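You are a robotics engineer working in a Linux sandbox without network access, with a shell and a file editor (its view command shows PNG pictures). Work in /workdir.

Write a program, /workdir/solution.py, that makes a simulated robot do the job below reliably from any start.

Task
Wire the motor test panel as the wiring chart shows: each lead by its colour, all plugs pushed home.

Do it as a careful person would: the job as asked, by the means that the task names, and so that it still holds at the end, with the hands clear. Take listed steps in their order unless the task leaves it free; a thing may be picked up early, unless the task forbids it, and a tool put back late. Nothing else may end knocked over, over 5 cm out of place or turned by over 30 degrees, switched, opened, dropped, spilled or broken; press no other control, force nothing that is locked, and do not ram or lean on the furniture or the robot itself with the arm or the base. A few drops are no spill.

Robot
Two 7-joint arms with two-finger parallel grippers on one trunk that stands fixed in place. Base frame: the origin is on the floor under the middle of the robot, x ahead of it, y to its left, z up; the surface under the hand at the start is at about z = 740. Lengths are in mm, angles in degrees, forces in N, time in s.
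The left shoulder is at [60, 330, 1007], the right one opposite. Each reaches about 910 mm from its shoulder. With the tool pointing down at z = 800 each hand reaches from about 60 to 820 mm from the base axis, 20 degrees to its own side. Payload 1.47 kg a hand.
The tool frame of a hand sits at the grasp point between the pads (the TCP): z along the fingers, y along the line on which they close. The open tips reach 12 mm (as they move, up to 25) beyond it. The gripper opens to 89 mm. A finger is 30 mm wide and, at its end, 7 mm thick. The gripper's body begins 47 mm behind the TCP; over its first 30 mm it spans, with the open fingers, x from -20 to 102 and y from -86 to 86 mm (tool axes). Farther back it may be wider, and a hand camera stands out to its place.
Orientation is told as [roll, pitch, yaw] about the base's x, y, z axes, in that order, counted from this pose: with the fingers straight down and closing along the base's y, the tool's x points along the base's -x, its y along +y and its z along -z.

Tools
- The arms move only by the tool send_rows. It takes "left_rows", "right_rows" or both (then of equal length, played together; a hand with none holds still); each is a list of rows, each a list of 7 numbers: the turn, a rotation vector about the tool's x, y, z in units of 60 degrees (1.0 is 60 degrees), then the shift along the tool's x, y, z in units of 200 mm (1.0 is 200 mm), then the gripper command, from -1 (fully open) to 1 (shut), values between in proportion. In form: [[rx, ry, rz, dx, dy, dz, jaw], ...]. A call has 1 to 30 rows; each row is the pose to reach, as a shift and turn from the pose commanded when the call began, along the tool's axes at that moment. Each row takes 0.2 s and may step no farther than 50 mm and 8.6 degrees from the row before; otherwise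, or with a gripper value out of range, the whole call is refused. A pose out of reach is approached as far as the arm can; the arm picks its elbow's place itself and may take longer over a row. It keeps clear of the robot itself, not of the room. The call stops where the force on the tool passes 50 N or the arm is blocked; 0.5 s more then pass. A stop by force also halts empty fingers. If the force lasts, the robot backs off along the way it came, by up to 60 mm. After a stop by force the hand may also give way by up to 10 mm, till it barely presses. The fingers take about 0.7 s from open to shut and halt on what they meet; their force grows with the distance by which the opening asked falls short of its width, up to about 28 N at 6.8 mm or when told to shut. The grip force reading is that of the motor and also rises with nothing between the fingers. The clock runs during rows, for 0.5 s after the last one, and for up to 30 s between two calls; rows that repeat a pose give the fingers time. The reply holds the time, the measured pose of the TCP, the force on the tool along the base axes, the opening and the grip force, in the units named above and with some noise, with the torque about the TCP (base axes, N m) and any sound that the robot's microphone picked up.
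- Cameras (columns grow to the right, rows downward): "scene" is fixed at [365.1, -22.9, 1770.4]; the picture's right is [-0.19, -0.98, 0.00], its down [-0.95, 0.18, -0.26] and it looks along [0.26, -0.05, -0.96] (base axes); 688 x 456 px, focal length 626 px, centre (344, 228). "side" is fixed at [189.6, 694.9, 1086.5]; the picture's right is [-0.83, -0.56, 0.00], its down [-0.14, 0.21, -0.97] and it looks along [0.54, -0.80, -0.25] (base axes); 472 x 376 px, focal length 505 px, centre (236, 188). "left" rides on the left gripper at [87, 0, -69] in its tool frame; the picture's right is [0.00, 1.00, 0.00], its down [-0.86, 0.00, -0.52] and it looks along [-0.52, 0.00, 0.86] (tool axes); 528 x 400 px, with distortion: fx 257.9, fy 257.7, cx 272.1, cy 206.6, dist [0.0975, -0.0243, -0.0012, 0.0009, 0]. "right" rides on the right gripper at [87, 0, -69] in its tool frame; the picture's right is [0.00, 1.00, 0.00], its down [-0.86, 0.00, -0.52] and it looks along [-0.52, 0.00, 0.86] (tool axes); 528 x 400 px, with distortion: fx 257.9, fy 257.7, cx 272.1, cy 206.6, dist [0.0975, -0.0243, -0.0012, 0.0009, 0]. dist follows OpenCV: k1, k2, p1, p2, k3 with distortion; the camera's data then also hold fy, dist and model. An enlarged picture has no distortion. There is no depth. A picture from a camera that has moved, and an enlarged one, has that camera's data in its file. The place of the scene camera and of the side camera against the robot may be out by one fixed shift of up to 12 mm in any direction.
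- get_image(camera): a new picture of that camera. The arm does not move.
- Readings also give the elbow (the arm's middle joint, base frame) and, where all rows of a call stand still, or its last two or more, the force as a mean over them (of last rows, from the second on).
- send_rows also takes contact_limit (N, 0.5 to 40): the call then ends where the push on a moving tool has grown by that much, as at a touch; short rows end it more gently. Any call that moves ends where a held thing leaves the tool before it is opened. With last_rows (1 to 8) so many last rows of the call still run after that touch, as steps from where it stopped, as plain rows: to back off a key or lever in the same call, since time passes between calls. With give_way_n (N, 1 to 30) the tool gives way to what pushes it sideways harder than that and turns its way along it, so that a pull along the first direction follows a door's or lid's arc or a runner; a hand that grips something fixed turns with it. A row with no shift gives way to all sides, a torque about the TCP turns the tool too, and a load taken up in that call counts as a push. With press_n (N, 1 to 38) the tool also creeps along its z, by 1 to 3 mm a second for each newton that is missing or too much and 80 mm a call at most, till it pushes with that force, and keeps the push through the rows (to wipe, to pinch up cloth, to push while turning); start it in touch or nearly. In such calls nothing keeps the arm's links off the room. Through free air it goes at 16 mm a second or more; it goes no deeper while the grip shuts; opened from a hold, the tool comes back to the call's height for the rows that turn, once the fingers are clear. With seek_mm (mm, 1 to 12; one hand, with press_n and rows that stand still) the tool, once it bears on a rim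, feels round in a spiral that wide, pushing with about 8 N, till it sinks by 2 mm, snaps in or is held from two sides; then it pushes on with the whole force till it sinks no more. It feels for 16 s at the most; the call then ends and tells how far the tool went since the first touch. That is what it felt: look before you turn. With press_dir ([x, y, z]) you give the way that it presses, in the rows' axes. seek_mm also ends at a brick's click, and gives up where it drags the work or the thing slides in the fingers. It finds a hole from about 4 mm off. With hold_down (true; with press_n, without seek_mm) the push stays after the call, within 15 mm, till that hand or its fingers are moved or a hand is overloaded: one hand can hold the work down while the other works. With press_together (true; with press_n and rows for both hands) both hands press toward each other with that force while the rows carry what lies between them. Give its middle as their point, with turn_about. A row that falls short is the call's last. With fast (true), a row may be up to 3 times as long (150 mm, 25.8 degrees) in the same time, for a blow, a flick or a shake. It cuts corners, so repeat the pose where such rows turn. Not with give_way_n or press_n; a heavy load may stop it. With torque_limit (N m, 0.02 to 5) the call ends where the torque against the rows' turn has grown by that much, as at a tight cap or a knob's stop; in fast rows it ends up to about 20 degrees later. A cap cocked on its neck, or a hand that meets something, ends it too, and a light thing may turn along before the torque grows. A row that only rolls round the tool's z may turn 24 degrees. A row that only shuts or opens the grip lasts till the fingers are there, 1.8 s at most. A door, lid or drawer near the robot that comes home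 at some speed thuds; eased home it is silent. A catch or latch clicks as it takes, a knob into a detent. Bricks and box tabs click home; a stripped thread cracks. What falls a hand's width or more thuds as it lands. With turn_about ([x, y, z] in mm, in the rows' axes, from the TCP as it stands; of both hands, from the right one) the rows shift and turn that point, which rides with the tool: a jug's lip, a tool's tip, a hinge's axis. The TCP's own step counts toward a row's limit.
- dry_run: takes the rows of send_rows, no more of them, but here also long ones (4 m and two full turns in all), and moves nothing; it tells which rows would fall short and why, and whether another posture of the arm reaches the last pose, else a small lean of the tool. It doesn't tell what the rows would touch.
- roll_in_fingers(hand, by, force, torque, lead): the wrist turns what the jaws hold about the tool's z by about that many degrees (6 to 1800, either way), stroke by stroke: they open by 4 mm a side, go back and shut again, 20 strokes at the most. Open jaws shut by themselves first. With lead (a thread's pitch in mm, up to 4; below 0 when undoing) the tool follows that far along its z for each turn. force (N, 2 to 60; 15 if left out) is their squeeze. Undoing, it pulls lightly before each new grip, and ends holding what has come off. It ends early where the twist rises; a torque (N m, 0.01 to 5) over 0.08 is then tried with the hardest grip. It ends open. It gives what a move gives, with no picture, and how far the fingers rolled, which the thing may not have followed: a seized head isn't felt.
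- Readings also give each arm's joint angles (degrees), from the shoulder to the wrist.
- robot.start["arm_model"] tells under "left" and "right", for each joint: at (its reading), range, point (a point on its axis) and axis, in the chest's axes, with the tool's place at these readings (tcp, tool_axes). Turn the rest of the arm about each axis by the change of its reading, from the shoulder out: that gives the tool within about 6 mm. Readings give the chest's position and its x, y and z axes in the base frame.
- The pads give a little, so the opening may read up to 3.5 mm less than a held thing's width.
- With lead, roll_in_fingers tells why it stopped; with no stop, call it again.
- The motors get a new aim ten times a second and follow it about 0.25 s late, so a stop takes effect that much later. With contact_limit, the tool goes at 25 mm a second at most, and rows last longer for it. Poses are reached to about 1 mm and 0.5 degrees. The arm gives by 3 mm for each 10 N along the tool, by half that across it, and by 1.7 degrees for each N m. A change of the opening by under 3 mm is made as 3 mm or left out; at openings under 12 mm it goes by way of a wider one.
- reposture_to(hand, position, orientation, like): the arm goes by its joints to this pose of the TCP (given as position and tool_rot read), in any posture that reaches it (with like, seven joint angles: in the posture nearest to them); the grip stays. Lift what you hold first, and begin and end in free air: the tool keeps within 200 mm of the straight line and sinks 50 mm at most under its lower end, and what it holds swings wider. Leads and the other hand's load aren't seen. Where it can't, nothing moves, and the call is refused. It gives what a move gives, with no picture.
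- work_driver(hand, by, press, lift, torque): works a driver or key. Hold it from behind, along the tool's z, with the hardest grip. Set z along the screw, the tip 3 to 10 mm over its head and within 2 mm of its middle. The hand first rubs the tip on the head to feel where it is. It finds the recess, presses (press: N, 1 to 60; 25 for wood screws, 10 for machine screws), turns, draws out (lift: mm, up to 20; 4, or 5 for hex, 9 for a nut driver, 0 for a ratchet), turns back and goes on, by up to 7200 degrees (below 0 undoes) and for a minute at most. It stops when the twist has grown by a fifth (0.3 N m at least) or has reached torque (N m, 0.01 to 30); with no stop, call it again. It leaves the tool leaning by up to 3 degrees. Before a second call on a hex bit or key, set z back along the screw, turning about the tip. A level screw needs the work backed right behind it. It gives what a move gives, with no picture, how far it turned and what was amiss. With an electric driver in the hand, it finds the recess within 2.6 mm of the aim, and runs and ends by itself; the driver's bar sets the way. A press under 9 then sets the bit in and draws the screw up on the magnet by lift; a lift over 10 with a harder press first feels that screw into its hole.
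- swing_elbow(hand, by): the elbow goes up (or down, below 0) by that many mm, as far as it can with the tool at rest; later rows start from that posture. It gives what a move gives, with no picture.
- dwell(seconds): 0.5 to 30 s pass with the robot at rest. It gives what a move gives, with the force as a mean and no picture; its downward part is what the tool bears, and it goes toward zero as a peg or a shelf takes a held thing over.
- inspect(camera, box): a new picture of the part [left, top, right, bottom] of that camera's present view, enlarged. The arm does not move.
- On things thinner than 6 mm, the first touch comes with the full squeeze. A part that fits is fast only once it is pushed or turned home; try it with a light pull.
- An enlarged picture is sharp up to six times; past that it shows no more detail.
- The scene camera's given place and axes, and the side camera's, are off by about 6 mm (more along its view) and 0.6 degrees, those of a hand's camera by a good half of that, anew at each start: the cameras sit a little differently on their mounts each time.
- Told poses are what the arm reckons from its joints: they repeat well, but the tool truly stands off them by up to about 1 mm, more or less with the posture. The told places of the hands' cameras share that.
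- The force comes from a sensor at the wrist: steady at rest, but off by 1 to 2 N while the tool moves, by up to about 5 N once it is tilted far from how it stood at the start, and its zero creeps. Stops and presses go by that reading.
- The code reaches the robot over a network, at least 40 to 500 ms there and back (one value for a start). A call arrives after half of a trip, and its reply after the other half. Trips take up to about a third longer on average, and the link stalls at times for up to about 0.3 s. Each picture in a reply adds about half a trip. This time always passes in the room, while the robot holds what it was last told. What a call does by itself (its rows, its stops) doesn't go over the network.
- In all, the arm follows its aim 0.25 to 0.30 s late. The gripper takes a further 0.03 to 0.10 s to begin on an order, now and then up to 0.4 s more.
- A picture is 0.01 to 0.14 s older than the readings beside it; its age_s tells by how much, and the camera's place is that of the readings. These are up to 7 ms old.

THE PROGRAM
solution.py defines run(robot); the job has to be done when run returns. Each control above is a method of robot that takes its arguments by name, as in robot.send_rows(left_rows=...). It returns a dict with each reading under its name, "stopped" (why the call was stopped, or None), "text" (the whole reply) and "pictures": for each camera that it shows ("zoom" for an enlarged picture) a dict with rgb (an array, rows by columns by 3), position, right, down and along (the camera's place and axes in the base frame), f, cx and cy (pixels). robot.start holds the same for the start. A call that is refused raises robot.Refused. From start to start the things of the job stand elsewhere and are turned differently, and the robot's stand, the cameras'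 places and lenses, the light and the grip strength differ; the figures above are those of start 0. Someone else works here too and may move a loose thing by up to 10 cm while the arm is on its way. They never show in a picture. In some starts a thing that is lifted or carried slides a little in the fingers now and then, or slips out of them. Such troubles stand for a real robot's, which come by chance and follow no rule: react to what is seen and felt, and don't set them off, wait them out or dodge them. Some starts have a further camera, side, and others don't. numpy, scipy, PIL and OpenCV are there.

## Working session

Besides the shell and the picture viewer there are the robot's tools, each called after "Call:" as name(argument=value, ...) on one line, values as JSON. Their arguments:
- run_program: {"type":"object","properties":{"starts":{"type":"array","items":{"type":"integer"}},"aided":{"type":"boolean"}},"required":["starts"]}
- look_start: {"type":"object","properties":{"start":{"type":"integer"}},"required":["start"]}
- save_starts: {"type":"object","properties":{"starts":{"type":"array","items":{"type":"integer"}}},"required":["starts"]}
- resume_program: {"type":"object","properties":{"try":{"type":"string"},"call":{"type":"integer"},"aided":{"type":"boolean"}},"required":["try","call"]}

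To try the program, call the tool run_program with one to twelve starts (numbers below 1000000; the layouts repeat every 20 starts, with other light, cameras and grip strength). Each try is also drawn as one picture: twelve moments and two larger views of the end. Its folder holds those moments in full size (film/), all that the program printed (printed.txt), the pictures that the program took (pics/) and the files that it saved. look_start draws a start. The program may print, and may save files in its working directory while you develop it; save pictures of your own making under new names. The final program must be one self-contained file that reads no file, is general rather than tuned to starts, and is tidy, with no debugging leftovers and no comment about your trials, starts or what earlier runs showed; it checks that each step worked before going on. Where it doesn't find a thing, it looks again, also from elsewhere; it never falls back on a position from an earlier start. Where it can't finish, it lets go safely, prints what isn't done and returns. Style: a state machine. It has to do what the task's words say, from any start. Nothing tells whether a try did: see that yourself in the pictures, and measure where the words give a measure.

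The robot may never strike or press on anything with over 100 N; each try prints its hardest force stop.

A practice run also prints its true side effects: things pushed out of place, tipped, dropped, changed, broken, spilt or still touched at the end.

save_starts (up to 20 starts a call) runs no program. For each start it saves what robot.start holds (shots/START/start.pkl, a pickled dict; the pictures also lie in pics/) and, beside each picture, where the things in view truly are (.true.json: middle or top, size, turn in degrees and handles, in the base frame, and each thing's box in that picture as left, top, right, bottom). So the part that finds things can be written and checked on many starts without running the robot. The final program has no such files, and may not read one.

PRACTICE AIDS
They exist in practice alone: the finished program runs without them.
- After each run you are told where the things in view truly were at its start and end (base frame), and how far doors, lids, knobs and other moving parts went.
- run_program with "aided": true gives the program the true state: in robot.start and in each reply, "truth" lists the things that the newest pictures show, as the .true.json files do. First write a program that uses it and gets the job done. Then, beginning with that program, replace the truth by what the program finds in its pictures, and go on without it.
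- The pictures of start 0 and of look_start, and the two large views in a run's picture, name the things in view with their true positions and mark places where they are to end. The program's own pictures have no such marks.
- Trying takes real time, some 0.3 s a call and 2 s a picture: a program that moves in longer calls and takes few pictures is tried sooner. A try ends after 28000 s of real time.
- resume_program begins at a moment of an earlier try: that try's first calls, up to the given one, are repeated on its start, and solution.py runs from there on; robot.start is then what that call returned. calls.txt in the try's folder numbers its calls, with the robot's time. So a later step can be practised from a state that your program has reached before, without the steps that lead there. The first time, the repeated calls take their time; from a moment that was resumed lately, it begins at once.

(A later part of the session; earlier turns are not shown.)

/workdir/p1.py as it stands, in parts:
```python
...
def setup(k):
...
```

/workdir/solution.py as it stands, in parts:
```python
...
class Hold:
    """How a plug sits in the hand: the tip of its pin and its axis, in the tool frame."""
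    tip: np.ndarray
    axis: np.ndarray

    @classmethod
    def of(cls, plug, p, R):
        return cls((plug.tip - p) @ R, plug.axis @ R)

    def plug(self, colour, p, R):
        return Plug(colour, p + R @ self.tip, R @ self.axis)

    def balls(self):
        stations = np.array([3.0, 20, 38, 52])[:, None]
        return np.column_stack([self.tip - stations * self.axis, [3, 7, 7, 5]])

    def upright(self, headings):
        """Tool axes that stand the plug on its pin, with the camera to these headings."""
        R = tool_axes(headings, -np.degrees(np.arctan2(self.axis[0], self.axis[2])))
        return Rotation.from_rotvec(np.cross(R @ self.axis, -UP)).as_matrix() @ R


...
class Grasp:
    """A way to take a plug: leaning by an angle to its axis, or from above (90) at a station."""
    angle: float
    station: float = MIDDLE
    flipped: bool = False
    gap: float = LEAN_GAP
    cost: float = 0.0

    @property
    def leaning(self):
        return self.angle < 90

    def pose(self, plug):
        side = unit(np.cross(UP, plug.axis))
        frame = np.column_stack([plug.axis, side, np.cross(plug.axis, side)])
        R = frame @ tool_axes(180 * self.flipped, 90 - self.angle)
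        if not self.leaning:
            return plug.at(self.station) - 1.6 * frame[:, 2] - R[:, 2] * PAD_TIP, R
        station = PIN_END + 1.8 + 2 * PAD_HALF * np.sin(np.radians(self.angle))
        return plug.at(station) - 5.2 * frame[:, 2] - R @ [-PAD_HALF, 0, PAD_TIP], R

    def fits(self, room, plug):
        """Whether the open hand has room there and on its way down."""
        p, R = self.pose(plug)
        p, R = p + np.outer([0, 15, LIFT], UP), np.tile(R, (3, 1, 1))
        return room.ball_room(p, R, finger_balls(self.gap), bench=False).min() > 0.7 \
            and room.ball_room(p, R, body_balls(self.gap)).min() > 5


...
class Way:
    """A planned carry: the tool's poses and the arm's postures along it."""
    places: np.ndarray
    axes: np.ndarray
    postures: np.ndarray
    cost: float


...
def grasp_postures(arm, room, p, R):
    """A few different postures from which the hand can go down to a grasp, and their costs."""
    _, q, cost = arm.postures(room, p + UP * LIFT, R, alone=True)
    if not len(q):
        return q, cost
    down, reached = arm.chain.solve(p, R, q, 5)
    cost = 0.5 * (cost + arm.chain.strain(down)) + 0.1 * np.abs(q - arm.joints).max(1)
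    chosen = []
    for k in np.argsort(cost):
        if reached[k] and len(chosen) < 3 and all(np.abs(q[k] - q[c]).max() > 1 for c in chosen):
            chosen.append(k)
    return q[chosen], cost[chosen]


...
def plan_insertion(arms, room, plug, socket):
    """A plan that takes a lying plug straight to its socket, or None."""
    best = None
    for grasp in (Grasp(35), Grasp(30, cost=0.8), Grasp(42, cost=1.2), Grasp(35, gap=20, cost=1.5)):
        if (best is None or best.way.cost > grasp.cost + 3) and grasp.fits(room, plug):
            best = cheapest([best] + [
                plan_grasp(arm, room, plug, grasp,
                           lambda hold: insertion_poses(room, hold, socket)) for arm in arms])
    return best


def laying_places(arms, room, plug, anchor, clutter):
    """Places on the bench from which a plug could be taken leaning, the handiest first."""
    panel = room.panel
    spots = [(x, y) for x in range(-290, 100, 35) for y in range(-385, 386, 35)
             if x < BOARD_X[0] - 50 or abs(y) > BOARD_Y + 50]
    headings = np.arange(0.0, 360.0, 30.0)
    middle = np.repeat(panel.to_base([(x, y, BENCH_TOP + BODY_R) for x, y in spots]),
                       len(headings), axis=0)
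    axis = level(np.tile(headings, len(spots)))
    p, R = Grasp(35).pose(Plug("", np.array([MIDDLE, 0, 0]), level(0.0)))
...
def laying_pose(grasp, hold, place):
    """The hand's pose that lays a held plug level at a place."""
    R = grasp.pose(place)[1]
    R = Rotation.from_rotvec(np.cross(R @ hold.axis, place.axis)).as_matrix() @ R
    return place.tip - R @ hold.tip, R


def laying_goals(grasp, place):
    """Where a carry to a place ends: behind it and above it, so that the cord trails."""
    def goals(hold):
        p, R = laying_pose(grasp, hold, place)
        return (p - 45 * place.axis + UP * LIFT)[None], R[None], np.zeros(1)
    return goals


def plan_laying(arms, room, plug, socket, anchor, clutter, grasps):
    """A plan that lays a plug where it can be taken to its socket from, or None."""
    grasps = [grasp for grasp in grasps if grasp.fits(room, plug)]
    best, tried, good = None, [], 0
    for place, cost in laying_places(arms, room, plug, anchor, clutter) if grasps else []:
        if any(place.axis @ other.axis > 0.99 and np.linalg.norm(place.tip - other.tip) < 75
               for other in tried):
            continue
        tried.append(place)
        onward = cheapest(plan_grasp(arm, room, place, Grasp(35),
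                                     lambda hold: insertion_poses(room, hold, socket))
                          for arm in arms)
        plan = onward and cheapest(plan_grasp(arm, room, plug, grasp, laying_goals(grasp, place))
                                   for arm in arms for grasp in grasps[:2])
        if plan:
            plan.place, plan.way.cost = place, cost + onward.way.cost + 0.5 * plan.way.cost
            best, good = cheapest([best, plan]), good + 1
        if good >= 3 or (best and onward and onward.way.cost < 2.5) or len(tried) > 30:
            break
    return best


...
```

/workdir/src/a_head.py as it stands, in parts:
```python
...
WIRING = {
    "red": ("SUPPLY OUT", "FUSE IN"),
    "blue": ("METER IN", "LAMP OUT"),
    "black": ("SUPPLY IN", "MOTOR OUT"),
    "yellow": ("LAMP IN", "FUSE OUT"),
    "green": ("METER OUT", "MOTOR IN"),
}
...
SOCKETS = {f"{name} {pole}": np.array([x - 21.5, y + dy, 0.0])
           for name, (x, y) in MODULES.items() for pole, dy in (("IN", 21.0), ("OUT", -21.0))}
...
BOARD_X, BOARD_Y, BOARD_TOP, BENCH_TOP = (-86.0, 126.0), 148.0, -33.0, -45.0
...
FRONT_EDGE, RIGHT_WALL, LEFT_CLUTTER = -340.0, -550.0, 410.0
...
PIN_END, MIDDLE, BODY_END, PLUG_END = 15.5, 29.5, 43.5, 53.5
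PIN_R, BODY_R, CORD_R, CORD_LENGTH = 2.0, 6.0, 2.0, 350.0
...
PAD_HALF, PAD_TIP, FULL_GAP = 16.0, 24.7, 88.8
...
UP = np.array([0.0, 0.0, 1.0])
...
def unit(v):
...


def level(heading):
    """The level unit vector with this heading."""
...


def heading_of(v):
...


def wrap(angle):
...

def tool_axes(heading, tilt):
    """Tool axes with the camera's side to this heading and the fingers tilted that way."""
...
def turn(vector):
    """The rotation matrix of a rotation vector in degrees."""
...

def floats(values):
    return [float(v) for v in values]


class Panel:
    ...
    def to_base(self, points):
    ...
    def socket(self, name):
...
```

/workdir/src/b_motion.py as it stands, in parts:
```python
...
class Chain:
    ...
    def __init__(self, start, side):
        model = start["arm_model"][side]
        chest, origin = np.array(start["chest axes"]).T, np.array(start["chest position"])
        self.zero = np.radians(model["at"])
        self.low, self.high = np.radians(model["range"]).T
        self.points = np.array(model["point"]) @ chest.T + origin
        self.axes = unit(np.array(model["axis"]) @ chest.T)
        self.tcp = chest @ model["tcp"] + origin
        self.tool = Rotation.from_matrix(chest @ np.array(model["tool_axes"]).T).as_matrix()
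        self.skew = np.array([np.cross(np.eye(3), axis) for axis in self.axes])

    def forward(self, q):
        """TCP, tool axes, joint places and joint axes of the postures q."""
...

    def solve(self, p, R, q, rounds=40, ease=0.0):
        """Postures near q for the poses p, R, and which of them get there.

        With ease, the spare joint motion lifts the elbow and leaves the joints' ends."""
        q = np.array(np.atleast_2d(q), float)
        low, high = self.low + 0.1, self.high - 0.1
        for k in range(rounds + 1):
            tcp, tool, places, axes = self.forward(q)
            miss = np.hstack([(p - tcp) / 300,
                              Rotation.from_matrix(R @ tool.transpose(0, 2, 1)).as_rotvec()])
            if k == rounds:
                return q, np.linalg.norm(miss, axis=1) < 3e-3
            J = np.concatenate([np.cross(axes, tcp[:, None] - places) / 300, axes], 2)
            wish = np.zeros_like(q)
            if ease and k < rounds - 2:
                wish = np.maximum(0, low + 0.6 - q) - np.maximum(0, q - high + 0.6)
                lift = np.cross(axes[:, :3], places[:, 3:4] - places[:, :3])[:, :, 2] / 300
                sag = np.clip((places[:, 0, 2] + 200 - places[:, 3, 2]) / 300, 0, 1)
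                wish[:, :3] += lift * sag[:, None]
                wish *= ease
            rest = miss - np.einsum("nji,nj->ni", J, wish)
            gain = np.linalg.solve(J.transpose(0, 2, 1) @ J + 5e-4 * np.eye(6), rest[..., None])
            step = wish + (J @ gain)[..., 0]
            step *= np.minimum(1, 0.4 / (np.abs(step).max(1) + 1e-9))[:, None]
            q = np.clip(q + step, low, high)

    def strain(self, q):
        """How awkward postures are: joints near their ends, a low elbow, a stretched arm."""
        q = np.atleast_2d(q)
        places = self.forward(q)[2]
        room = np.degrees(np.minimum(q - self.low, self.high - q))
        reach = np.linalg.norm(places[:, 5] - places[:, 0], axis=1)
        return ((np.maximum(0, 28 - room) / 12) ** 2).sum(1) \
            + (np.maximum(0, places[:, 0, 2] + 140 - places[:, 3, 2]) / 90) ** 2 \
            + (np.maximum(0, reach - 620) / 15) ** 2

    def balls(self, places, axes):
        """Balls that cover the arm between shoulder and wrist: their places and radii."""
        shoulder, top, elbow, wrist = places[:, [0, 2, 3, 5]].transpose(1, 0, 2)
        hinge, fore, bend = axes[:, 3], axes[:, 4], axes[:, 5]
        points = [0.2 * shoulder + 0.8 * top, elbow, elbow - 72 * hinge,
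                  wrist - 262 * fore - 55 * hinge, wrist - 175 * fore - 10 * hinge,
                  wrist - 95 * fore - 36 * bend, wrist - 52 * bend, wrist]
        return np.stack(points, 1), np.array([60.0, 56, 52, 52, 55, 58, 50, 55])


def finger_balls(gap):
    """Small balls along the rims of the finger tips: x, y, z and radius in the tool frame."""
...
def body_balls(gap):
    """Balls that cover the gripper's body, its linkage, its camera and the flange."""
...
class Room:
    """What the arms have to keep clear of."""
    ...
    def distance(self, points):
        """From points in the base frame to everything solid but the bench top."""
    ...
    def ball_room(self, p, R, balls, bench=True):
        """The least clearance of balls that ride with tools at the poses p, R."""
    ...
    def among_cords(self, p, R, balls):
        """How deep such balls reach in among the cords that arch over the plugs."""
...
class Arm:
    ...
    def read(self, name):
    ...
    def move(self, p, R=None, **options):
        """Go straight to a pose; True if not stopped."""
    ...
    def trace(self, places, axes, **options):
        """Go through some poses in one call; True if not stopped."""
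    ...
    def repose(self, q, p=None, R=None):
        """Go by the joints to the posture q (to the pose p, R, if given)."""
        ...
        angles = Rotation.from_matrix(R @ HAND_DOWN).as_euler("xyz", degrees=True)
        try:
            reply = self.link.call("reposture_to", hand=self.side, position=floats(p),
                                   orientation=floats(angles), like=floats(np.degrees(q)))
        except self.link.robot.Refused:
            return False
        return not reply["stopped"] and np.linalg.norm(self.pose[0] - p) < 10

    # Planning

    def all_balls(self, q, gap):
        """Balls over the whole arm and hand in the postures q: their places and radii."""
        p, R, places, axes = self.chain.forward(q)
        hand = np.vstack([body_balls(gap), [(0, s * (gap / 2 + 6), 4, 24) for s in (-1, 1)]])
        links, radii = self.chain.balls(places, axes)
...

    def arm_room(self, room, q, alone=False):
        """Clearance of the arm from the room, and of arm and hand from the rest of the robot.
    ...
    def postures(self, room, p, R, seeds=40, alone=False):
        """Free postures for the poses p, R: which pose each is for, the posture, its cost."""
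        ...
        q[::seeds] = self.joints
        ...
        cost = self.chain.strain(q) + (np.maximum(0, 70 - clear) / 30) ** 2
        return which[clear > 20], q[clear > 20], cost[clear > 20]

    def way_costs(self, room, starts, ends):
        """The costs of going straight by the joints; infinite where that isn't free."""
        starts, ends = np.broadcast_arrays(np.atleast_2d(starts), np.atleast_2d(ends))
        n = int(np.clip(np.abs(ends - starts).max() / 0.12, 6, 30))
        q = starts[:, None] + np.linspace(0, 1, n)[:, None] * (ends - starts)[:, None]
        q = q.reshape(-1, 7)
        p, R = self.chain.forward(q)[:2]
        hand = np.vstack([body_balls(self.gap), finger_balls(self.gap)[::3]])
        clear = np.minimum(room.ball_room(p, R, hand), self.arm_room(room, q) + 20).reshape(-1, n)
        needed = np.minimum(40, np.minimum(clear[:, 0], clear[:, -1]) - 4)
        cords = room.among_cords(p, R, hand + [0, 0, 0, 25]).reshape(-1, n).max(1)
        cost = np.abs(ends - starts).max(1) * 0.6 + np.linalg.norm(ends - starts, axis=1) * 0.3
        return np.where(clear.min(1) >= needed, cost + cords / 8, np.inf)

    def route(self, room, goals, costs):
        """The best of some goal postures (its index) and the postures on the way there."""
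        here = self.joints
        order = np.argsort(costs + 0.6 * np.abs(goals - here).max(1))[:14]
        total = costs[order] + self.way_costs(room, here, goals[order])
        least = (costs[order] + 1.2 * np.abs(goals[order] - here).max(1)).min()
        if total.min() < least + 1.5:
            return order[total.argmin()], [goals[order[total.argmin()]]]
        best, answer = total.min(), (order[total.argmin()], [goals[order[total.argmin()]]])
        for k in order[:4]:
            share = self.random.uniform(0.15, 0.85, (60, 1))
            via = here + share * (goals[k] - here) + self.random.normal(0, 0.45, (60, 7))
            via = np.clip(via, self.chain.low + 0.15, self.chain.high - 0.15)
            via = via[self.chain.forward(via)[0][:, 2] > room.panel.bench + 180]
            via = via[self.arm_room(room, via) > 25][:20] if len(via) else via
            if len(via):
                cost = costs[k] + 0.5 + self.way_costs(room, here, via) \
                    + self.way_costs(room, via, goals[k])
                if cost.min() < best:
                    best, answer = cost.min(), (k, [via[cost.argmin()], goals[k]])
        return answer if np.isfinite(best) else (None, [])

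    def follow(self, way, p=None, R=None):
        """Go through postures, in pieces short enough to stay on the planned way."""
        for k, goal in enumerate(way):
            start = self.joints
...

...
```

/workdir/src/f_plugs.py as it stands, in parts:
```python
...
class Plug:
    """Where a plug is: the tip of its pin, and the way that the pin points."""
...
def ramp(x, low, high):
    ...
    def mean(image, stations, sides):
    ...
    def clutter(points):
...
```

```bash
cd /workdir && cp -r src src_v1 && python3 - <<'E'
s=open('src/b_motion.py').read()
a=s.index('    def solve(self'); b=s.index('    def balls(self')
s=s[:a]+'''    def solve(self, p, R, q, rounds=40, ease=0.0):
        """Postures near q for the poses p, R, and which of them get there.

        With ease, the spare joint motion lifts the elbow, draws it off the wall and leaves
        the joints' ends; without, this is how the arm itself follows a straight move."""
        q = np.array(np.atleast_2d(q), float)
        low, high = self.low + 0.1, self.high - 0.1
        for k in range(rounds + 1):
            tcp, tool, places, axes = self.forward(q)
            miss = np.hstack([(p - tcp) / 300, turn_vector(R @ tool.transpose(0, 2, 1))])
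            if k == rounds:
                return q, np.linalg.norm(miss, axis=1) < 3e-3
            J = np.concatenate([np.cross(axes, tcp[:, None] - places) / 300, axes], 2)
            wish = np.zeros_like(q)
            if ease and k < rounds - 2:
                wish = np.maximum(0, low + 0.6 - q) - np.maximum(0, q - high + 0.6)
                housing = places[:, 3] - 72 * axes[:, 3]
                sway = np.cross(axes[:, :3], housing[:, None] - places[:, :3]) / 300
                sag = np.clip((places[:, 0, 2] + 200 - places[:, 3, 2]) / 300, 0, 1)
                crowded = np.clip((self.wall + 135 - housing[:, 1]) / 70, 0, 1)
                wish[:, :3] += sway[..., 2] * sag[:, None] + sway[..., 1] * crowded[:, None]
                wish *= ease
            rest = miss - np.einsum("nji,nj->ni", J, wish)
            gain = np.linalg.solve(J.transpose(0, 2, 1) @ J + 5e-4 * np.eye(6), rest[..., None])
            step = wish + (J @ gain)[..., 0]
            step *= np.minimum(1, 0.4 / (np.abs(step).max(1) + 1e-9))[:, None]
            q = np.clip(q + step, low, high)

    def strain(self, q):
        """How awkward postures are: joints near their ends, a low or inward elbow, a stretch."""
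        q = np.atleast_2d(q)
        places = self.forward(q)[2]
        room = np.degrees(np.minimum(q - self.low, self.high - q))
        shoulder, elbow, wrist = places[:, 0], places[:, 3], places[:, 5]
        return ((np.maximum(0, 28 - room) / 12) ** 2).sum(1) \\
            + (np.maximum(0, shoulder[:, 2] + 140 - elbow[:, 2]) / 90) ** 2 \\
            + (np.maximum(0, 190 - np.hypot(elbow[:, 1], np.maximum(elbow[:, 0], 0))) / 50) ** 2 \\
            + (np.maximum(0, np.linalg.norm(wrist - shoulder, axis=1) - 620) / 15) ** 2

'''+s[b:]
s=s.replace('''for axis in self.axes])
''','''for axis in self.axes])
        self.wall = -np.inf  # the y of the wall to the right, once it is known
''')
# links: stricter margins
s=s.replace('''        return which[clear > 20], q[clear > 20], cost[clear > 20]''','''        return which[clear > 30], q[clear > 30], cost[clear > 30]''')
a=s.index('    def way_costs'); b=s.index('    def follow')
s=s[:a]+'''    def way_costs(self, room, starts, ends):
        """The costs of going straight by the joints; infinite where that isn't free."""
        starts, ends = np.broadcast_arrays(np.atleast_2d(starts), np.atleast_2d(ends))
        n = int(np.clip(np.abs(ends - starts).max() / 0.12, 6, 30))
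        q = starts[:, None] + np.linspace(0, 1, n)[:, None] * (ends - starts)[:, None]
        q = q.reshape(-1, 7)
        p, R = self.chain.forward(q)[:2]
        hand = np.vstack([body_balls(self.gap), finger_balls(self.gap)[::3]])
        cost = np.abs(ends - starts).max(1) * 0.6 + np.linalg.norm(ends - starts, axis=1) * 0.3 \\
            + room.among_cords(p, R, hand + [0, 0, 0, 25]).reshape(-1, n).max(1) / 8
        for clear, margin, slack in ((room.ball_room(p, R, hand), 40, 4),
                                     (self.arm_room(room, q), 22, 0.1)):
            clear = clear.reshape(-1, n)
            cost[clear.min(1) < np.minimum(margin, clear[:, [0, -1]].min(1) - slack)] = np.inf
        return cost

    def route(self, room, goals, costs):
        """The best of some goal postures (its index) and the postures on the way there."""
        here = self.joints
        order = np.argsort(costs + 0.6 * np.abs(goals - here).max(1))[:14]
        total = costs[order] + self.way_costs(room, here, goals[order])
        least = (costs[order] + 1.2 * np.abs(goals[order] - here).max(1)).min()
        best, answer = total.min(), (order[total.argmin()], [goals[order[total.argmin()]]])
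        for attempt, k in enumerate(np.resize(order[:4], 10)):
            if best < least + 1.5 or (np.isfinite(best) and attempt >= 4):
                break
            share = self.random.uniform(0, 1, (90, 1))
            via = here + share * (goals[k] - here) + self.random.normal(0, 0.45, (90, 7))
            via = np.clip(via, self.chain.low + 0.15, self.chain.high - 0.15)
            via = via[self.chain.forward(via)[0][:, 2] > room.panel.bench + 180]
            via = via[self.arm_room(room, via) > 30][:20] if len(via) else via
            if len(via):
                cost = costs[k] + 0.5 + self.way_costs(room, here, via) \\
                    + self.way_costs(room, via, goals[k])
                if cost.min() < best:
                    best, answer = cost.min(), (k, [via[cost.argmin()], goals[k]])
        return answer if np.isfinite(best) else (None, [])

'''+s[b:]
s=s.replace('''    # Planning

    def all_balls''','''    def line_up(self, places, axes, goal):
        """Swing the elbow so that tracing these poses will end near the posture goal."""
        p, R = self.pose
        q = goal
        for place, tool in [*zip(places[::-1], axes[::-1]), (p, R)]:
            q, reached = self.chain.solve(place, tool, q, 5)
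        if reached[0] and 0.1 < np.abs(q[0] - self.joints).max() < 1.2:
            self.repose(q[0], p, R)

    # Planning

    def all_balls''')
open('src/b_motion.py','w').write(s)
s=open('src/a_head.py').read()
s=s.replace('''def floats(values):''','''def turn_vector(R):
    """The rotation vectors, in radians, of many rotation matrices."""
    sine = (R[:, [2, 0, 1], [1, 2, 0]] - R[:, [1, 2, 0], [2, 0, 1]]) / 2
    size = np.linalg.norm(sine, axis=1) + 1e-12
    return sine * (np.arctan2(size, (np.trace(R, axis1=1, axis2=2) - 1) / 2) / size)[:, None]


def floats(values):''')
s=s.replace('''    "blue": ("METER IN", "LAMP OUT"),
    "black": ("SUPPLY IN", "MOTOR OUT"),
''','''    "black": ("SUPPLY IN", "MOTOR OUT"),
    "blue": ("METER IN", "LAMP OUT"),
''')
open('src/a_head.py','w').write(s)
E
cat > src/g_plan.py <<'E'
# ---------------------------------------------------------------- planning

OPEN_GAP, CAGE_GAP, HELD_GAP, RELEASE_GAP = 26.0, 15.5, 12.0, 23.0
LIFT, HOVER, HOIST, TRAIL = 45.0, 26.0, 400.0, 45.0
REAR_CORNER, FRONT_CORNER = np.array([[-PAD_HALF, 0, PAD_TIP], [PAD_HALF, 0, PAD_TIP]])


@dataclass
class Hold:
    """How a plug sits in the hand: the tip of its pin and its axis, in the tool frame."""
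    tip: np.ndarray
    axis: np.ndarray

    @classmethod
    def of(cls, plug, p, R):
        return cls((plug.tip - p) @ R, plug.axis @ R)

    def plug(self, colour, p, R):
        return Plug(colour, p + R @ self.tip, R @ self.axis)

    def balls(self):
        stations = np.array([3.0, 20, 38, 52])[:, None]
        return np.column_stack([self.tip - stations * self.axis, [3, 7, 7, 5]])

    def turned(self, R, way):
        """Tool axes near R with which the pin points that way."""
        return Rotation.from_rotvec(np.cross(R @ self.axis, way)).as_matrix() @ R

    def upright(self, headings):
        """Tool axes that stand the plug on its pin, with the camera to these headings."""
        tilt = np.degrees(np.arctan2(self.axis[0], self.axis[2]))
        return self.turned(tool_axes(headings, -tilt), -UP)


@dataclass(frozen=True)
class Grasp:
    """A way to take a plug: leaning by an angle to its axis, or from above (90) at a station."""
    angle: float
    station: float = MIDDLE
    flipped: bool = False
    gap: float = OPEN_GAP
    cost: float = 0.0

    @property
    def leaning(self):
        return self.angle < 90

    def pose(self, plug):
        side = unit(np.cross(UP, plug.axis))
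        frame = np.column_stack([plug.axis, side, np.cross(plug.axis, side)])
        R = frame @ tool_axes(180 * self.flipped, 90 - self.angle)
        if not self.leaning:
            return plug.at(self.station) - 1.8 * frame[:, 2] - R[:, 2] * PAD_TIP, R
        station = PIN_END + 2.5 + 2 * PAD_HALF * np.sin(np.radians(self.angle))
        return plug.at(station) - 5.2 * frame[:, 2] - R @ REAR_CORNER, R

    def fits(self, room, plug):
        """Whether the open hand has room there and on its way down."""
        p, R = self.pose(plug)
        p, R = p + np.outer([0, 15, LIFT], UP), np.tile(R, (3, 1, 1))
        return room.ball_room(p, R, finger_balls(self.gap), bench=False).min() > 0.7 \
            and room.ball_room(p, R, body_balls(self.gap)).min() > 5


LEANING = [Grasp(35), Grasp(30, cost=0.8), Grasp(42, cost=1.2), Grasp(35, gap=20, cost=1.5)]
FROM_ABOVE = [Grasp(90, station, flipped, gap, cost + 2 * flipped + (OPEN_GAP - gap) / 8)
              for station, cost in ((MIDDLE, 0), (40, 0.5), (19, 0.6), (50, 1.5), (8, 2))
              for flipped in (False, True) for gap in (OPEN_GAP, 19)]


@dataclass
class Goals:
    """Tool poses at which a carry may end, their costs, and a point to hoist the cord over."""
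    places: np.ndarray
    axes: np.ndarray
    costs: np.ndarray
    over: np.ndarray = None

    @classmethod
    def single(cls, p, R):
        return cls(p[None], R[None], np.zeros(1))

    def within_reach(self, arm):
        near = in_reach(arm, self.places, self.axes)
        return Goals(self.places[near], self.axes[near], self.costs[near], self.over)


@dataclass
class Target:
    """A socket to fill; for a lead's first plug, also where its second one is to land."""
    socket: str
    over: np.ndarray = None
    landing: Plug = None
    cost: float = 0.0

    def goals(self, room, hold):
        """Hand poses over the socket from which a held plug can be pushed home."""
        R = hold.upright(np.arange(0.0, 360.0, 15.0))
        home = room.panel.socket(self.socket) - UP * PIN_END - R @ hold.tip
        body, fingers = body_balls(RELEASE_GAP), finger_balls(RELEASE_GAP)
        clear = np.minimum(room.ball_room(home, R, body),
                           room.ball_room(home - 75 * R[..., 2], R, body))
        snug = room.ball_room(home + 2 * UP, R, fingers)
        costs = np.maximum(0, 25 - clear) / 12 + np.maximum(0, 4 - snug) / 3 \
            + room.among_cords(home, R, body) / 15 + self.cost
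        good = (clear > 6) & (snug > 1)
        return Goals((home + UP * (PIN_END + HOVER))[good], R[good], costs[good], self.over)


@dataclass
class Way:
    """A planned carry: the tool's poses and the arm's postures along it."""
    places: np.ndarray
    axes: np.ndarray
    postures: np.ndarray
    cost: float

    def part(self, which):
        return Way(self.places[which], self.axes[which], self.postures[which], self.cost)


@dataclass
class Plan:
    """Which arm takes a plug and how.

    With a place, the plug is laid there first; with a leaning grasp too, the hand then swings
    over to that grasp without letting the plug out from between its fingers."""
    arm: Arm
    plug: Plug
    grasp: Grasp
    way: Way
    target: Target = None
    place: Plug = None
    regrasp: Grasp = None


def cheapest(plans):
    return min((plan for plan in plans if plan), key=lambda plan: plan.way.cost, default=None)


def in_reach(arm, p, R):
    """A quick test of poses: whether the wrist could be within the arm's span."""
    tcp, tool, places, _ = arm.chain.forward(arm.chain.zero)
    elbow_side = tool[0].T @ (places[0, 5] - tcp[0])
    span = np.linalg.norm(p + R[..., 2] * elbow_side[2] - places[0, 0], axis=-1)
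    return (span < 690) & (span > 200)


def ease(s, start, end):
    x = ramp(s, start, end)
    return 0.5 * x + 0.5 * x * x * (3 - 2 * x)


def rear_tracks(first, last, over):
    """Tracks for the rear of a carried plug, each with its share of the turn and its cost."""
    if over is not None:
        s = np.linspace(0, 1, 33)[:, None]
        at = first + ease(s, 0.12, 0.5) * (over - first) + ease(s, 0.58, 0.96) * (last - over)
        at[:, 2:] = first[2] + ease(s, 0, 0.36) * (over[2] - first[2]) \
            + ease(s, 0.5, 1) * (last[2] - over[2])
        return [(at, ease(s, *turning), cost)
                for turning, cost in (((0, 0.55), 0.0), ((0.2, 0.6), 0.1), ((0.3, 0.95), 0.8))]
    s, tracks = np.linspace(0, 1, 21)[:, None], []
    for turning, going, cost in (((0, 1), (0, 1), 0.0), ((0, 0.6), (0.3, 1), 0.2),
                                 ((0.3, 1), (0, 0.65), 0.3)):
        for raised in (0.0, 45.0, 85.0):
            at = first + ease(s, going[0], going[1] - 0.12 * (raised > 0)) * (last - first)
            at[:, 2:] = first[2] + ease(s, 0, 0.35) * (last[2] + raised - first[2]) \
                - raised * ease(s, 0.8, 1)
            tracks.append((at, ease(s, *turning), cost + raised / 60))
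    return tracks


def carry_paths(hold, p0, R0, goals):
    """Candidate carries to some goals: their tool places, tool axes and costs."""
    rear = hold.tip - PLUG_END * hold.axis
    places, axes, costs = [], [], []
    for p1, R1, extra in zip(goals.places, goals.axes, goals.costs):
        tracks = rear_tracks(p0 + R0 @ rear, p1 + R1 @ rear, goals.over)
        at, share, cost = (np.array(column) for column in zip(*tracks))
        least = wrap(heading_of(R1[:, 1]) - heading_of(R0[:, 1]))
        for swing in [least] + [least - 360 * np.sign(least)] * (abs(least) > 110):
            tilt = Rotation.from_matrix(turn(-swing * UP) @ R1 @ R0.T).as_rotvec(degrees=True)
            flat = share.reshape(-1, 1)
            R = (turn(flat * swing * UP) @ turn(flat * tilt) @ R0).reshape(len(at), -1, 3, 3)
            places.append(at - R @ rear)
            axes.append(R)
            costs.append(extra + cost + abs(swing) / 300)
    return np.concatenate(places), np.concatenate(axes), np.concatenate(costs)


def best_carry(arm, room, hold, p0, R0, starts, start_costs, goals):
    """The best carry from any of some postures to any of some goals, or None."""
    if not len(goals.places) or not len(starts):
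        return None
    places, axes, costs = carry_paths(hold, p0, R0, goals)
    balls = np.vstack([body_balls(HELD_GAP), finger_balls(HELD_GAP)[::5], hold.balls()])
    p, R = places[:, 2::2].reshape(-1, 3), axes[:, 2::2].reshape(-1, 3, 3)
    clear = room.ball_room(p, R, balls).reshape(len(places), -1).min(1)
    cords = room.among_cords(p, R, balls).reshape(len(places), -1)
    costs = costs + (cords[:, :-1].max(1) + cords.mean(1)) / 18 + np.maximum(0, 20 - clear) / 10
    free = np.flatnonzero(clear > 8)
    free = free[np.argsort(costs[free])[:300 // len(starts)]]
    path, start = (a.ravel() for a in np.meshgrid(free, np.arange(len(starts))))
    cost, track = costs[path] + start_costs[start], starts[start][:, None]
    for k in range(1, places.shape[1]):
        if not len(path):
            return None
        q, reached = arm.chain.solve(places[path, k], axes[path, k], track[:, -1], 5, ease=0.1)
        jump = np.abs(q - track[:, -1]).max(1)
        keep = reached & (jump < 0.55)
        cost = cost + 0.8 * arm.chain.strain(q) / places.shape[1] + 0.6 * jump ** 2
        path, cost, track = path[keep], cost[keep], np.concatenate([track, q[:, None]], 1)[keep]
    if not len(path):
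        return None
    cost = cost + 0.5 * arm.chain.strain(track[:, -1])
    for k in np.argsort(cost)[:40]:
        clear = arm.arm_room(room, track[k, ::2], alone=True)
        if clear[1:].min() > min(30, clear[0] - 3):
            return Way(places[path[k]], axes[path[k]], track[k], float(cost[k]))
    return None


def grasp_postures(arm, room, p, R):
    """A few different postures from which the hand can go down to a grasp, and their costs."""
    _, q, cost = arm.postures(room, p + UP * LIFT, R, alone=True)
    if not len(q):
        return q, cost
    down, reached = arm.chain.solve(p, R, q, 5)
    reached &= arm.arm_room(room, down, alone=True) > 22
    cost = 0.5 * (cost + arm.chain.strain(down)) + 0.1 * np.abs(q - arm.joints).max(1)
    chosen = []
    for k in np.argsort(cost):
        if reached[k] and len(chosen) < 3 and all(np.abs(q[k] - q[c]).max() > 1 for c in chosen):
            chosen.append(k)
    return q[chosen], cost[chosen]


def plan_grasp(arm, room, plug, grasp, goals_for):
    """The best carry after that grasp; goals_for gives the goals for a hold."""
    p, R = grasp.pose(plug)
    if not in_reach(arm, p, R):
        return None
    hold = Hold.of(plug, p, R)
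    goals = goals_for(hold).within_reach(arm)
    if not len(goals.places):
        return None
    starts, costs = grasp_postures(arm, room, p, R)
    way = best_carry(arm, room, hold, p + UP * LIFT, R, starts, costs + grasp.cost, goals)
    return way and Plan(arm, plug, grasp, way)


def plan_insertion(arms, room, plug, target, grasps):
    """A plan that takes a lying plug straight to its socket, or None."""
    best = None
    for grasp in grasps:
        if (not best or best.way.cost > target.cost + grasp.cost + 3) and grasp.fits(room, plug):
            best = cheapest([best] + [plan_grasp(arm, room, plug, grasp,
                                                 lambda hold: target.goals(room, hold))
                                      for arm in arms])
    if best:
        best.target = target
    return best


def footprint(plugs):
    """Points of the bench that a lying plug and the fingers beside it need."""
    along, across = (a.reshape(-1, 1)
                     for a in np.meshgrid(np.arange(-50, 41, 10), [-22, -11, 0, 11, 22]))
    middles, axes = np.array([(plug.middle, plug.axis) for plug in plugs]).transpose(1, 0, 2)
    return middles[:, None] + along * axes[:, None] + across * np.cross(UP, axes)[:, None]


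def hoist_targets(arms, room, plug, clutter):
    """Ways to begin a lead: hoisted by one plug, and lowered so that the other lands well."""
    panel, options = room.panel, []
    share = np.linspace(0, 1, 15)[:, None]
    for first, second in (WIRING[plug.colour], WIRING[plug.colour][::-1]):
        for out in level(np.arange(90.0, 271.0, 10.0)):
            spot = SOCKETS[first] + out * CORD_LENGTH
            if spot[0] < FRONT_EDGE + 45 or not RIGHT_WALL + 110 < spot[1] < LEFT_CLUTTER - 20:
                continue
            spot = panel.to_base([*spot[:2], BENCH_TOP + BODY_R])
            landing = Plug(plug.colour, spot - 10 * panel.axes @ out, panel.axes @ out)
            flight = room.distance(plug.middle + share * (spot - plug.middle))
            cord = SOCKETS[first] + out * np.linspace(20, 290, 28)[:, None]
            crossed = sum(np.linalg.norm(cord - SOCKETS[name], axis=1).min() < 22
                          for name in room.filled)
            cost = np.linalg.norm(spot - plug.middle) / 250 + 8 * (flight[2:] < 20).mean() \
                + 8 * clutter(footprint([landing])).mean() + crossed \
                + 3 * (room.distance(panel.to_base(cord) - 6 * UP) < 0).mean()
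            options.append((Target(first, spot + UP * HOIST, landing, cost), second))
    targets = []
    for target, second in sorted(options, key=lambda option: option[0].cost)[:12]:
        if len(targets) >= 2 and target.cost + 1 > sorted(t.cost for t in targets)[1]:
            break
        onward = plan_insertion(arms, Room(panel, [*room.filled, target.socket]), target.landing,
                                Target(second), LEANING[:1])
        target.cost += min(0.6 * onward.way.cost, 4) if onward else 4
        targets.append(target)
    return sorted(targets, key=lambda target: target.cost)


def laying_places(arms, room, plug, anchor, clutter):
    """Places on the bench from which a plug could be taken leaning, the handiest first."""
    panel = room.panel
    spots = [(x, y, BENCH_TOP + BODY_R) for x in range(-285, 100, 30) for y in range(-420, 361, 30)
             if x < BOARD_X[0] - 40 or abs(y) > BOARD_Y + 40]
    headings = np.tile(np.arange(0.0, 360.0, 22.5), len(spots))
    middle, axis = np.repeat(panel.to_base(spots), 16, axis=0), level(headings)
    p, R = LEANING[0].pose(Plug("", np.array([MIDDLE, 0, 0]), level(0.0)))
    spin = turn(np.outer(headings, UP))
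    p, R = middle + spin @ p, spin @ R
    good = np.any([in_reach(arm, p - 50 * R[..., 2], R) for arm in arms], axis=0)
    rear = middle - axis * (PLUG_END - MIDDLE)
    if anchor is not None:
        slack = np.linalg.norm((rear - TRAIL * axis - anchor)[:, :2], axis=1)
        good &= slack < CORD_LENGTH - 120
    good[good] = (room.ball_room(p[good], R[good], body_balls(OPEN_GAP), bench=False) > 22) \
        & (room.distance(middle[good]) > 40)
    middle, axis, rear = middle[good], axis[good], rear[good]
    places = [Plug(plug.colour, at + MIDDLE * way, way) for at, way in zip(middle, axis)]
    if not places:
        return []
    source = plug.at(PLUG_END + 110) if anchor is None else anchor
    costs = np.linalg.norm(middle - plug.middle, axis=1) / 150 \
        + 9 * clutter(footprint(places)).mean(1) \
        + 1.2 * (1 - (unit(rear - source) * axis).sum(1)) + 0.4 * (1 - axis @ plug.axis) \
        + np.maximum(0, np.linalg.norm(middle - panel.origin, axis=1) - 280) / 90 \
        + np.maximum(0, 300 - middle[:, 0]) / 40
    return [(places[k], costs[k]) for k in np.argsort(costs)]


def laying_pose(grasp, hold, place):
    """The hand's pose that lays a held plug level at a place."""
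    R = hold.turned(grasp.pose(place)[1], place.axis)
    return place.tip - R @ hold.tip, R


def laying_approach(grasp, hold, place):
    """Where a carry to a place ends: behind it and above it, so that the cord trails."""
    p, R = laying_pose(grasp, hold, place)
    return p - TRAIL * place.axis + UP * LIFT, R


def swing_poses(p0, R0, p1, R1, steps=7):
    """Poses between two, turning about the pads' rear corner."""
    share = np.arange(1, steps + 1)[:, None] / steps
    R = turn(share * Rotation.from_matrix(R1 @ R0.T).as_rotvec(degrees=True)) @ R0
    corner = (1 - share) * (p0 + R0 @ REAR_CORNER) + share * (p1 + R1 @ REAR_CORNER)
    return corner - R @ REAR_CORNER, R


def plan_regrasp(room, plug, grasp, onward):
    """The carry that brings a plug to where an onward plan takes it, worked out backward."""
    arm, place = onward.arm, onward.plug
    p, R = grasp.pose(plug)
    hold = Hold.of(plug, p, R)
    approach = laying_approach(grasp, hold, place)
    leaning = onward.grasp.pose(place)
    q = onward.way.postures[:1]
    for pose in [leaning, *zip(*swing_poses(*leaning, *laying_pose(grasp, hold, place), 4)),
                 approach]:
        q, reached = arm.chain.solve(*pose, q, 6)
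        if not reached[0] or arm.arm_room(room, q, alone=True)[0] < 22:
            return None
    way = best_carry(arm, room, hold, *approach, q, 0.5 * arm.chain.strain(q) + grasp.cost,
                     Goals.single(p + UP * LIFT, R))
    if not way:
        return None
    down, reached = arm.chain.solve(p, R, way.postures[-1], 5)
    if not reached[0] or arm.arm_room(room, down, alone=True)[0] < 22:
        return None
    return Plan(arm, plug, grasp, way.part(slice(None, None, -1)), regrasp=onward.grasp)


def plan_laying(arms, room, plug, target, anchor, clutter, grasps):
    """A plan that lays a plug where it can be taken to its socket from, or None."""
    grasps = sorted((grasp for grasp in grasps if grasp.fits(room, plug)), key=lambda g: g.cost)
    forward, flipped = ([g for g in grasps if g.flipped == way][:1] for way in (False, True))
    best, tried, good = None, [], 0
    for place, cost in laying_places(arms, room, plug, anchor, clutter) if grasps else []:
        if good >= 4 or len(tried) > 24 or (best and best.way.cost < cost + target.cost + 2.5):
            break
        if any(place.axis @ other.axis > 0.99 and np.linalg.norm(place.tip - other.tip) < 70
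               for other in tried):
            continue
        tried.append(place)
        for arm in arms:
            onward = plan_insertion([arm], room, place, target, LEANING[:1])
            if not onward:
                continue
            plan = cheapest(plan_regrasp(room, plug, grasp, onward) for grasp in forward)
            if not plan and not best:
                plan = cheapest(plan_grasp(
                    other, room, plug, grasp,
                    lambda hold, grasp=grasp: Goals.single(*laying_approach(grasp, hold, place)))
                    for other in arms for grasp in forward + flipped)
            if plan:
                plan.place, plan.target = place, target
                plan.way.cost = cost + onward.way.cost + 0.6 * plan.way.cost \
                    + (0 if plan.regrasp else 5)
                best, good = cheapest([best, plan]), good + 1
    return best
E
cat > p2.py <<'E'
exec(open('p1.py').read().split("if __name__")[0])
for k in map(int,sys.argv[1:]):
    arms,panel,T=setup(k); print('start',k,panel.pose); filled=[]
    for a in arms: a.chain.wall=panel.to_base([0,RIGHT_WALL,0])[1]
    cl=lambda g:np.zeros(g.shape[:-1])
    for c,socks in WIRING.items():
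        room=Room(panel,filled); plugs=[]
        for t in [t for t in T if t['name'].startswith(c)][:2]:
            a=level(t['yaw']-90); plugs.append(Plug(c,np.array(t['centre'])+a*26.5,a))
        if not plugs: continue
        t0=time.time(); tg=hoist_targets(arms,room,plugs[0],cl); t1=time.time()
        s=f'  {c:6} {plugs[0].middle[:2].round()} h{heading_of(plugs[0].axis):.0f}: '+' '.join(f'{t.socket}/{heading_of(t.landing.axis):.0f}/{t.cost:.1f}' for t in tg[:2])+f' ({t1-t0:.1f}s) '
        pl=cheapest(plan_insertion(arms,room,p,t,LEANING) for p in plugs for t in tg[:2]); t2=time.time()
        if pl: s+=f'{pl.arm.side} a{pl.grasp.angle} c{pl.way.cost-pl.target.cost:.1f} ->h{heading_of(pl.way.axes[-1][:,1])+90:.0f}'
        s+=f' ({t2-t1:.1f}s)'
        if not pl or pl.way.cost-pl.target.cost>6:
            pl=plan_laying(arms,room,plugs[0],tg[0],None,cl,FROM_ABOVE)
            s+=' LAY '+(f'{pl.arm.side} c{pl.way.cost-pl.target.cost:.1f} at {pl.place.middle[:2].round()} h{heading_of(pl.place.axis):.0f} pivot {bool(pl.regrasp)}' if pl else 'NONE')+f' ({time.time()-t2:.1f}s)'
        print(s,flush=True); filled+=socks
E
export OMP_NUM_THREADS=1 OPENBLAS_NUM_THREADS=1; (python3 p2.py 0 7 > a.out 2>&1 &  python3 p2.py 1 9 > b.out 2>&1; wait); cat a.out b.out
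```

```text
start 0 [640. -30. 785.   0.]
  red    [ 501. -177.] h-180: SUPPLY OUT/-120/1.2 FUSE IN/-130/1.3 (0.5s) right a35 c3.3 ->h135 (0.7s)
  black  [633. 300.] h-150: MOTOR OUT/120/2.4 MOTOR OUT/90/2.4 (1.1s)  (0.0s) LAY left c3.3 at [445. 210.] h-135 pivot True (0.8s)
  blue   [ 687. -235.] h163: METER IN/-160/3.3 METER IN/-150/3.5 (0.8s)  (0.0s) LAY right c3.6 at [ 625. -240.] h112 pivot True (0.3s)
  yellow [477. 111.] h156: LAMP IN/-170/2.4 LAMP IN/150/2.6 (0.8s)  (0.0s) LAY right c2.0 at [415. 120.] h135 pivot True (0.4s)
  green  [ 604. -389.] h174: MOTOR IN/-130/1.5 METER OUT/-170/2.5 (0.9s)  (0.0s) LAY right c5.1 at [ 445. -180.] h158 pivot True (1.6s)
start 7 [640.  70. 785.   0.]
  red    [ 514. -215.] h156: SUPPLY OUT/-110/1.4 SUPPLY OUT/-120/1.5 (0.3s) right a42 c7.0 ->h225 (1.6s) LAY right c2.2 at [ 445. -140.] h180 pivot True (1.2s)
  black  [500. 397.] h-153: MOTOR OUT/90/2.3 SUPPLY IN/110/2.4 (0.8s)  (0.0s) LAY left c2.8 at [415. 220.] h-135 pivot True (0.8s)
  blue   [474.  -0.] h-161: METER IN/-160/2.7 METER IN/-170/3.1 (1.3s)  (0.0s) LAY left c2.6 at [385. -20.] h180 pivot True (0.6s)
  yellow [593. 287.] h-157: LAMP IN/160/2.8 FUSE OUT/130/3.0 (0.6s)  (0.0s) LAY left c3.7 at [415. 250.] h158 pivot True (1.2s)
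  green  [ 600. -280.] h176: MOTOR IN/-130/2.1 METER OUT/-170/2.7 (1.2s)  (0.0s) LAY right c10.0 at [ 475. -230.] h180 pivot True (3.2s)
start 1 [540. -80. 785.   0.]
  red    [ 371. -246.] h156: SUPPLY OUT/-120/1.3 FUSE IN/-130/1.5 (0.6s) right a35 c1.2 ->h135 (0.8s)
  black  [432. 171.] h161: SUPPLY IN/120/0.8 SUPPLY IN/110/0.9 (0.6s) right a42 c4.8 ->h195 (0.5s)
  blue   [ 555. -256.] h-168: METER IN/-160/2.3 METER IN/-150/2.3 (1.0s)  (0.0s) LAY right c2.1 at [ 465. -320.] h-158 pivot True (0.3s)
  yellow [401.  58.] h152: FUSE OUT/130/1.0 LAMP IN/-170/2.3 (1.7s)  (0.0s) LAY right c2.5 at [315.  70.] h135 pivot True (0.5s)
  green  [ 431. -344.] h-155: METER OUT/-170/2.0 METER OUT/-160/2.2 (1.4s) right a35 c1.2 ->h255 (0.6s)
start 9 [590.  20. 785.   0.]
  red    [ 445. -142.] h165: SUPPLY OUT/-120/1.4 FUSE IN/-130/1.9 (0.7s) right a35 c0.6 ->h135 (0.6s)
  black  [502. 240.] h161: SUPPLY IN/130/1.4 MOTOR OUT/120/2.0 (0.9s)  (0.2s) LAY left c3.9 at [335. 110.] h158 pivot True (1.6s)
  blue   [ 627. -177.] h159: METER IN/-150/3.1 METER IN/-170/3.4 (1.5s)  (0.0s) LAY right c2.6 at [ 545. -190.] h135 pivot True (0.3s)
  yellow [407. 214.] h177: FUSE OUT/130/1.2 LAMP IN/-170/2.0 (0.8s) left a42 c3.0 ->h225 (0.6s)
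  green  [ 584. -329.] h-180: MOTOR IN/-130/2.4 METER OUT/-160/2.6 (1.4s)  (0.0s) LAY right c8.3 at [ 545. -250.] h135 pivot False (2.3s)
```

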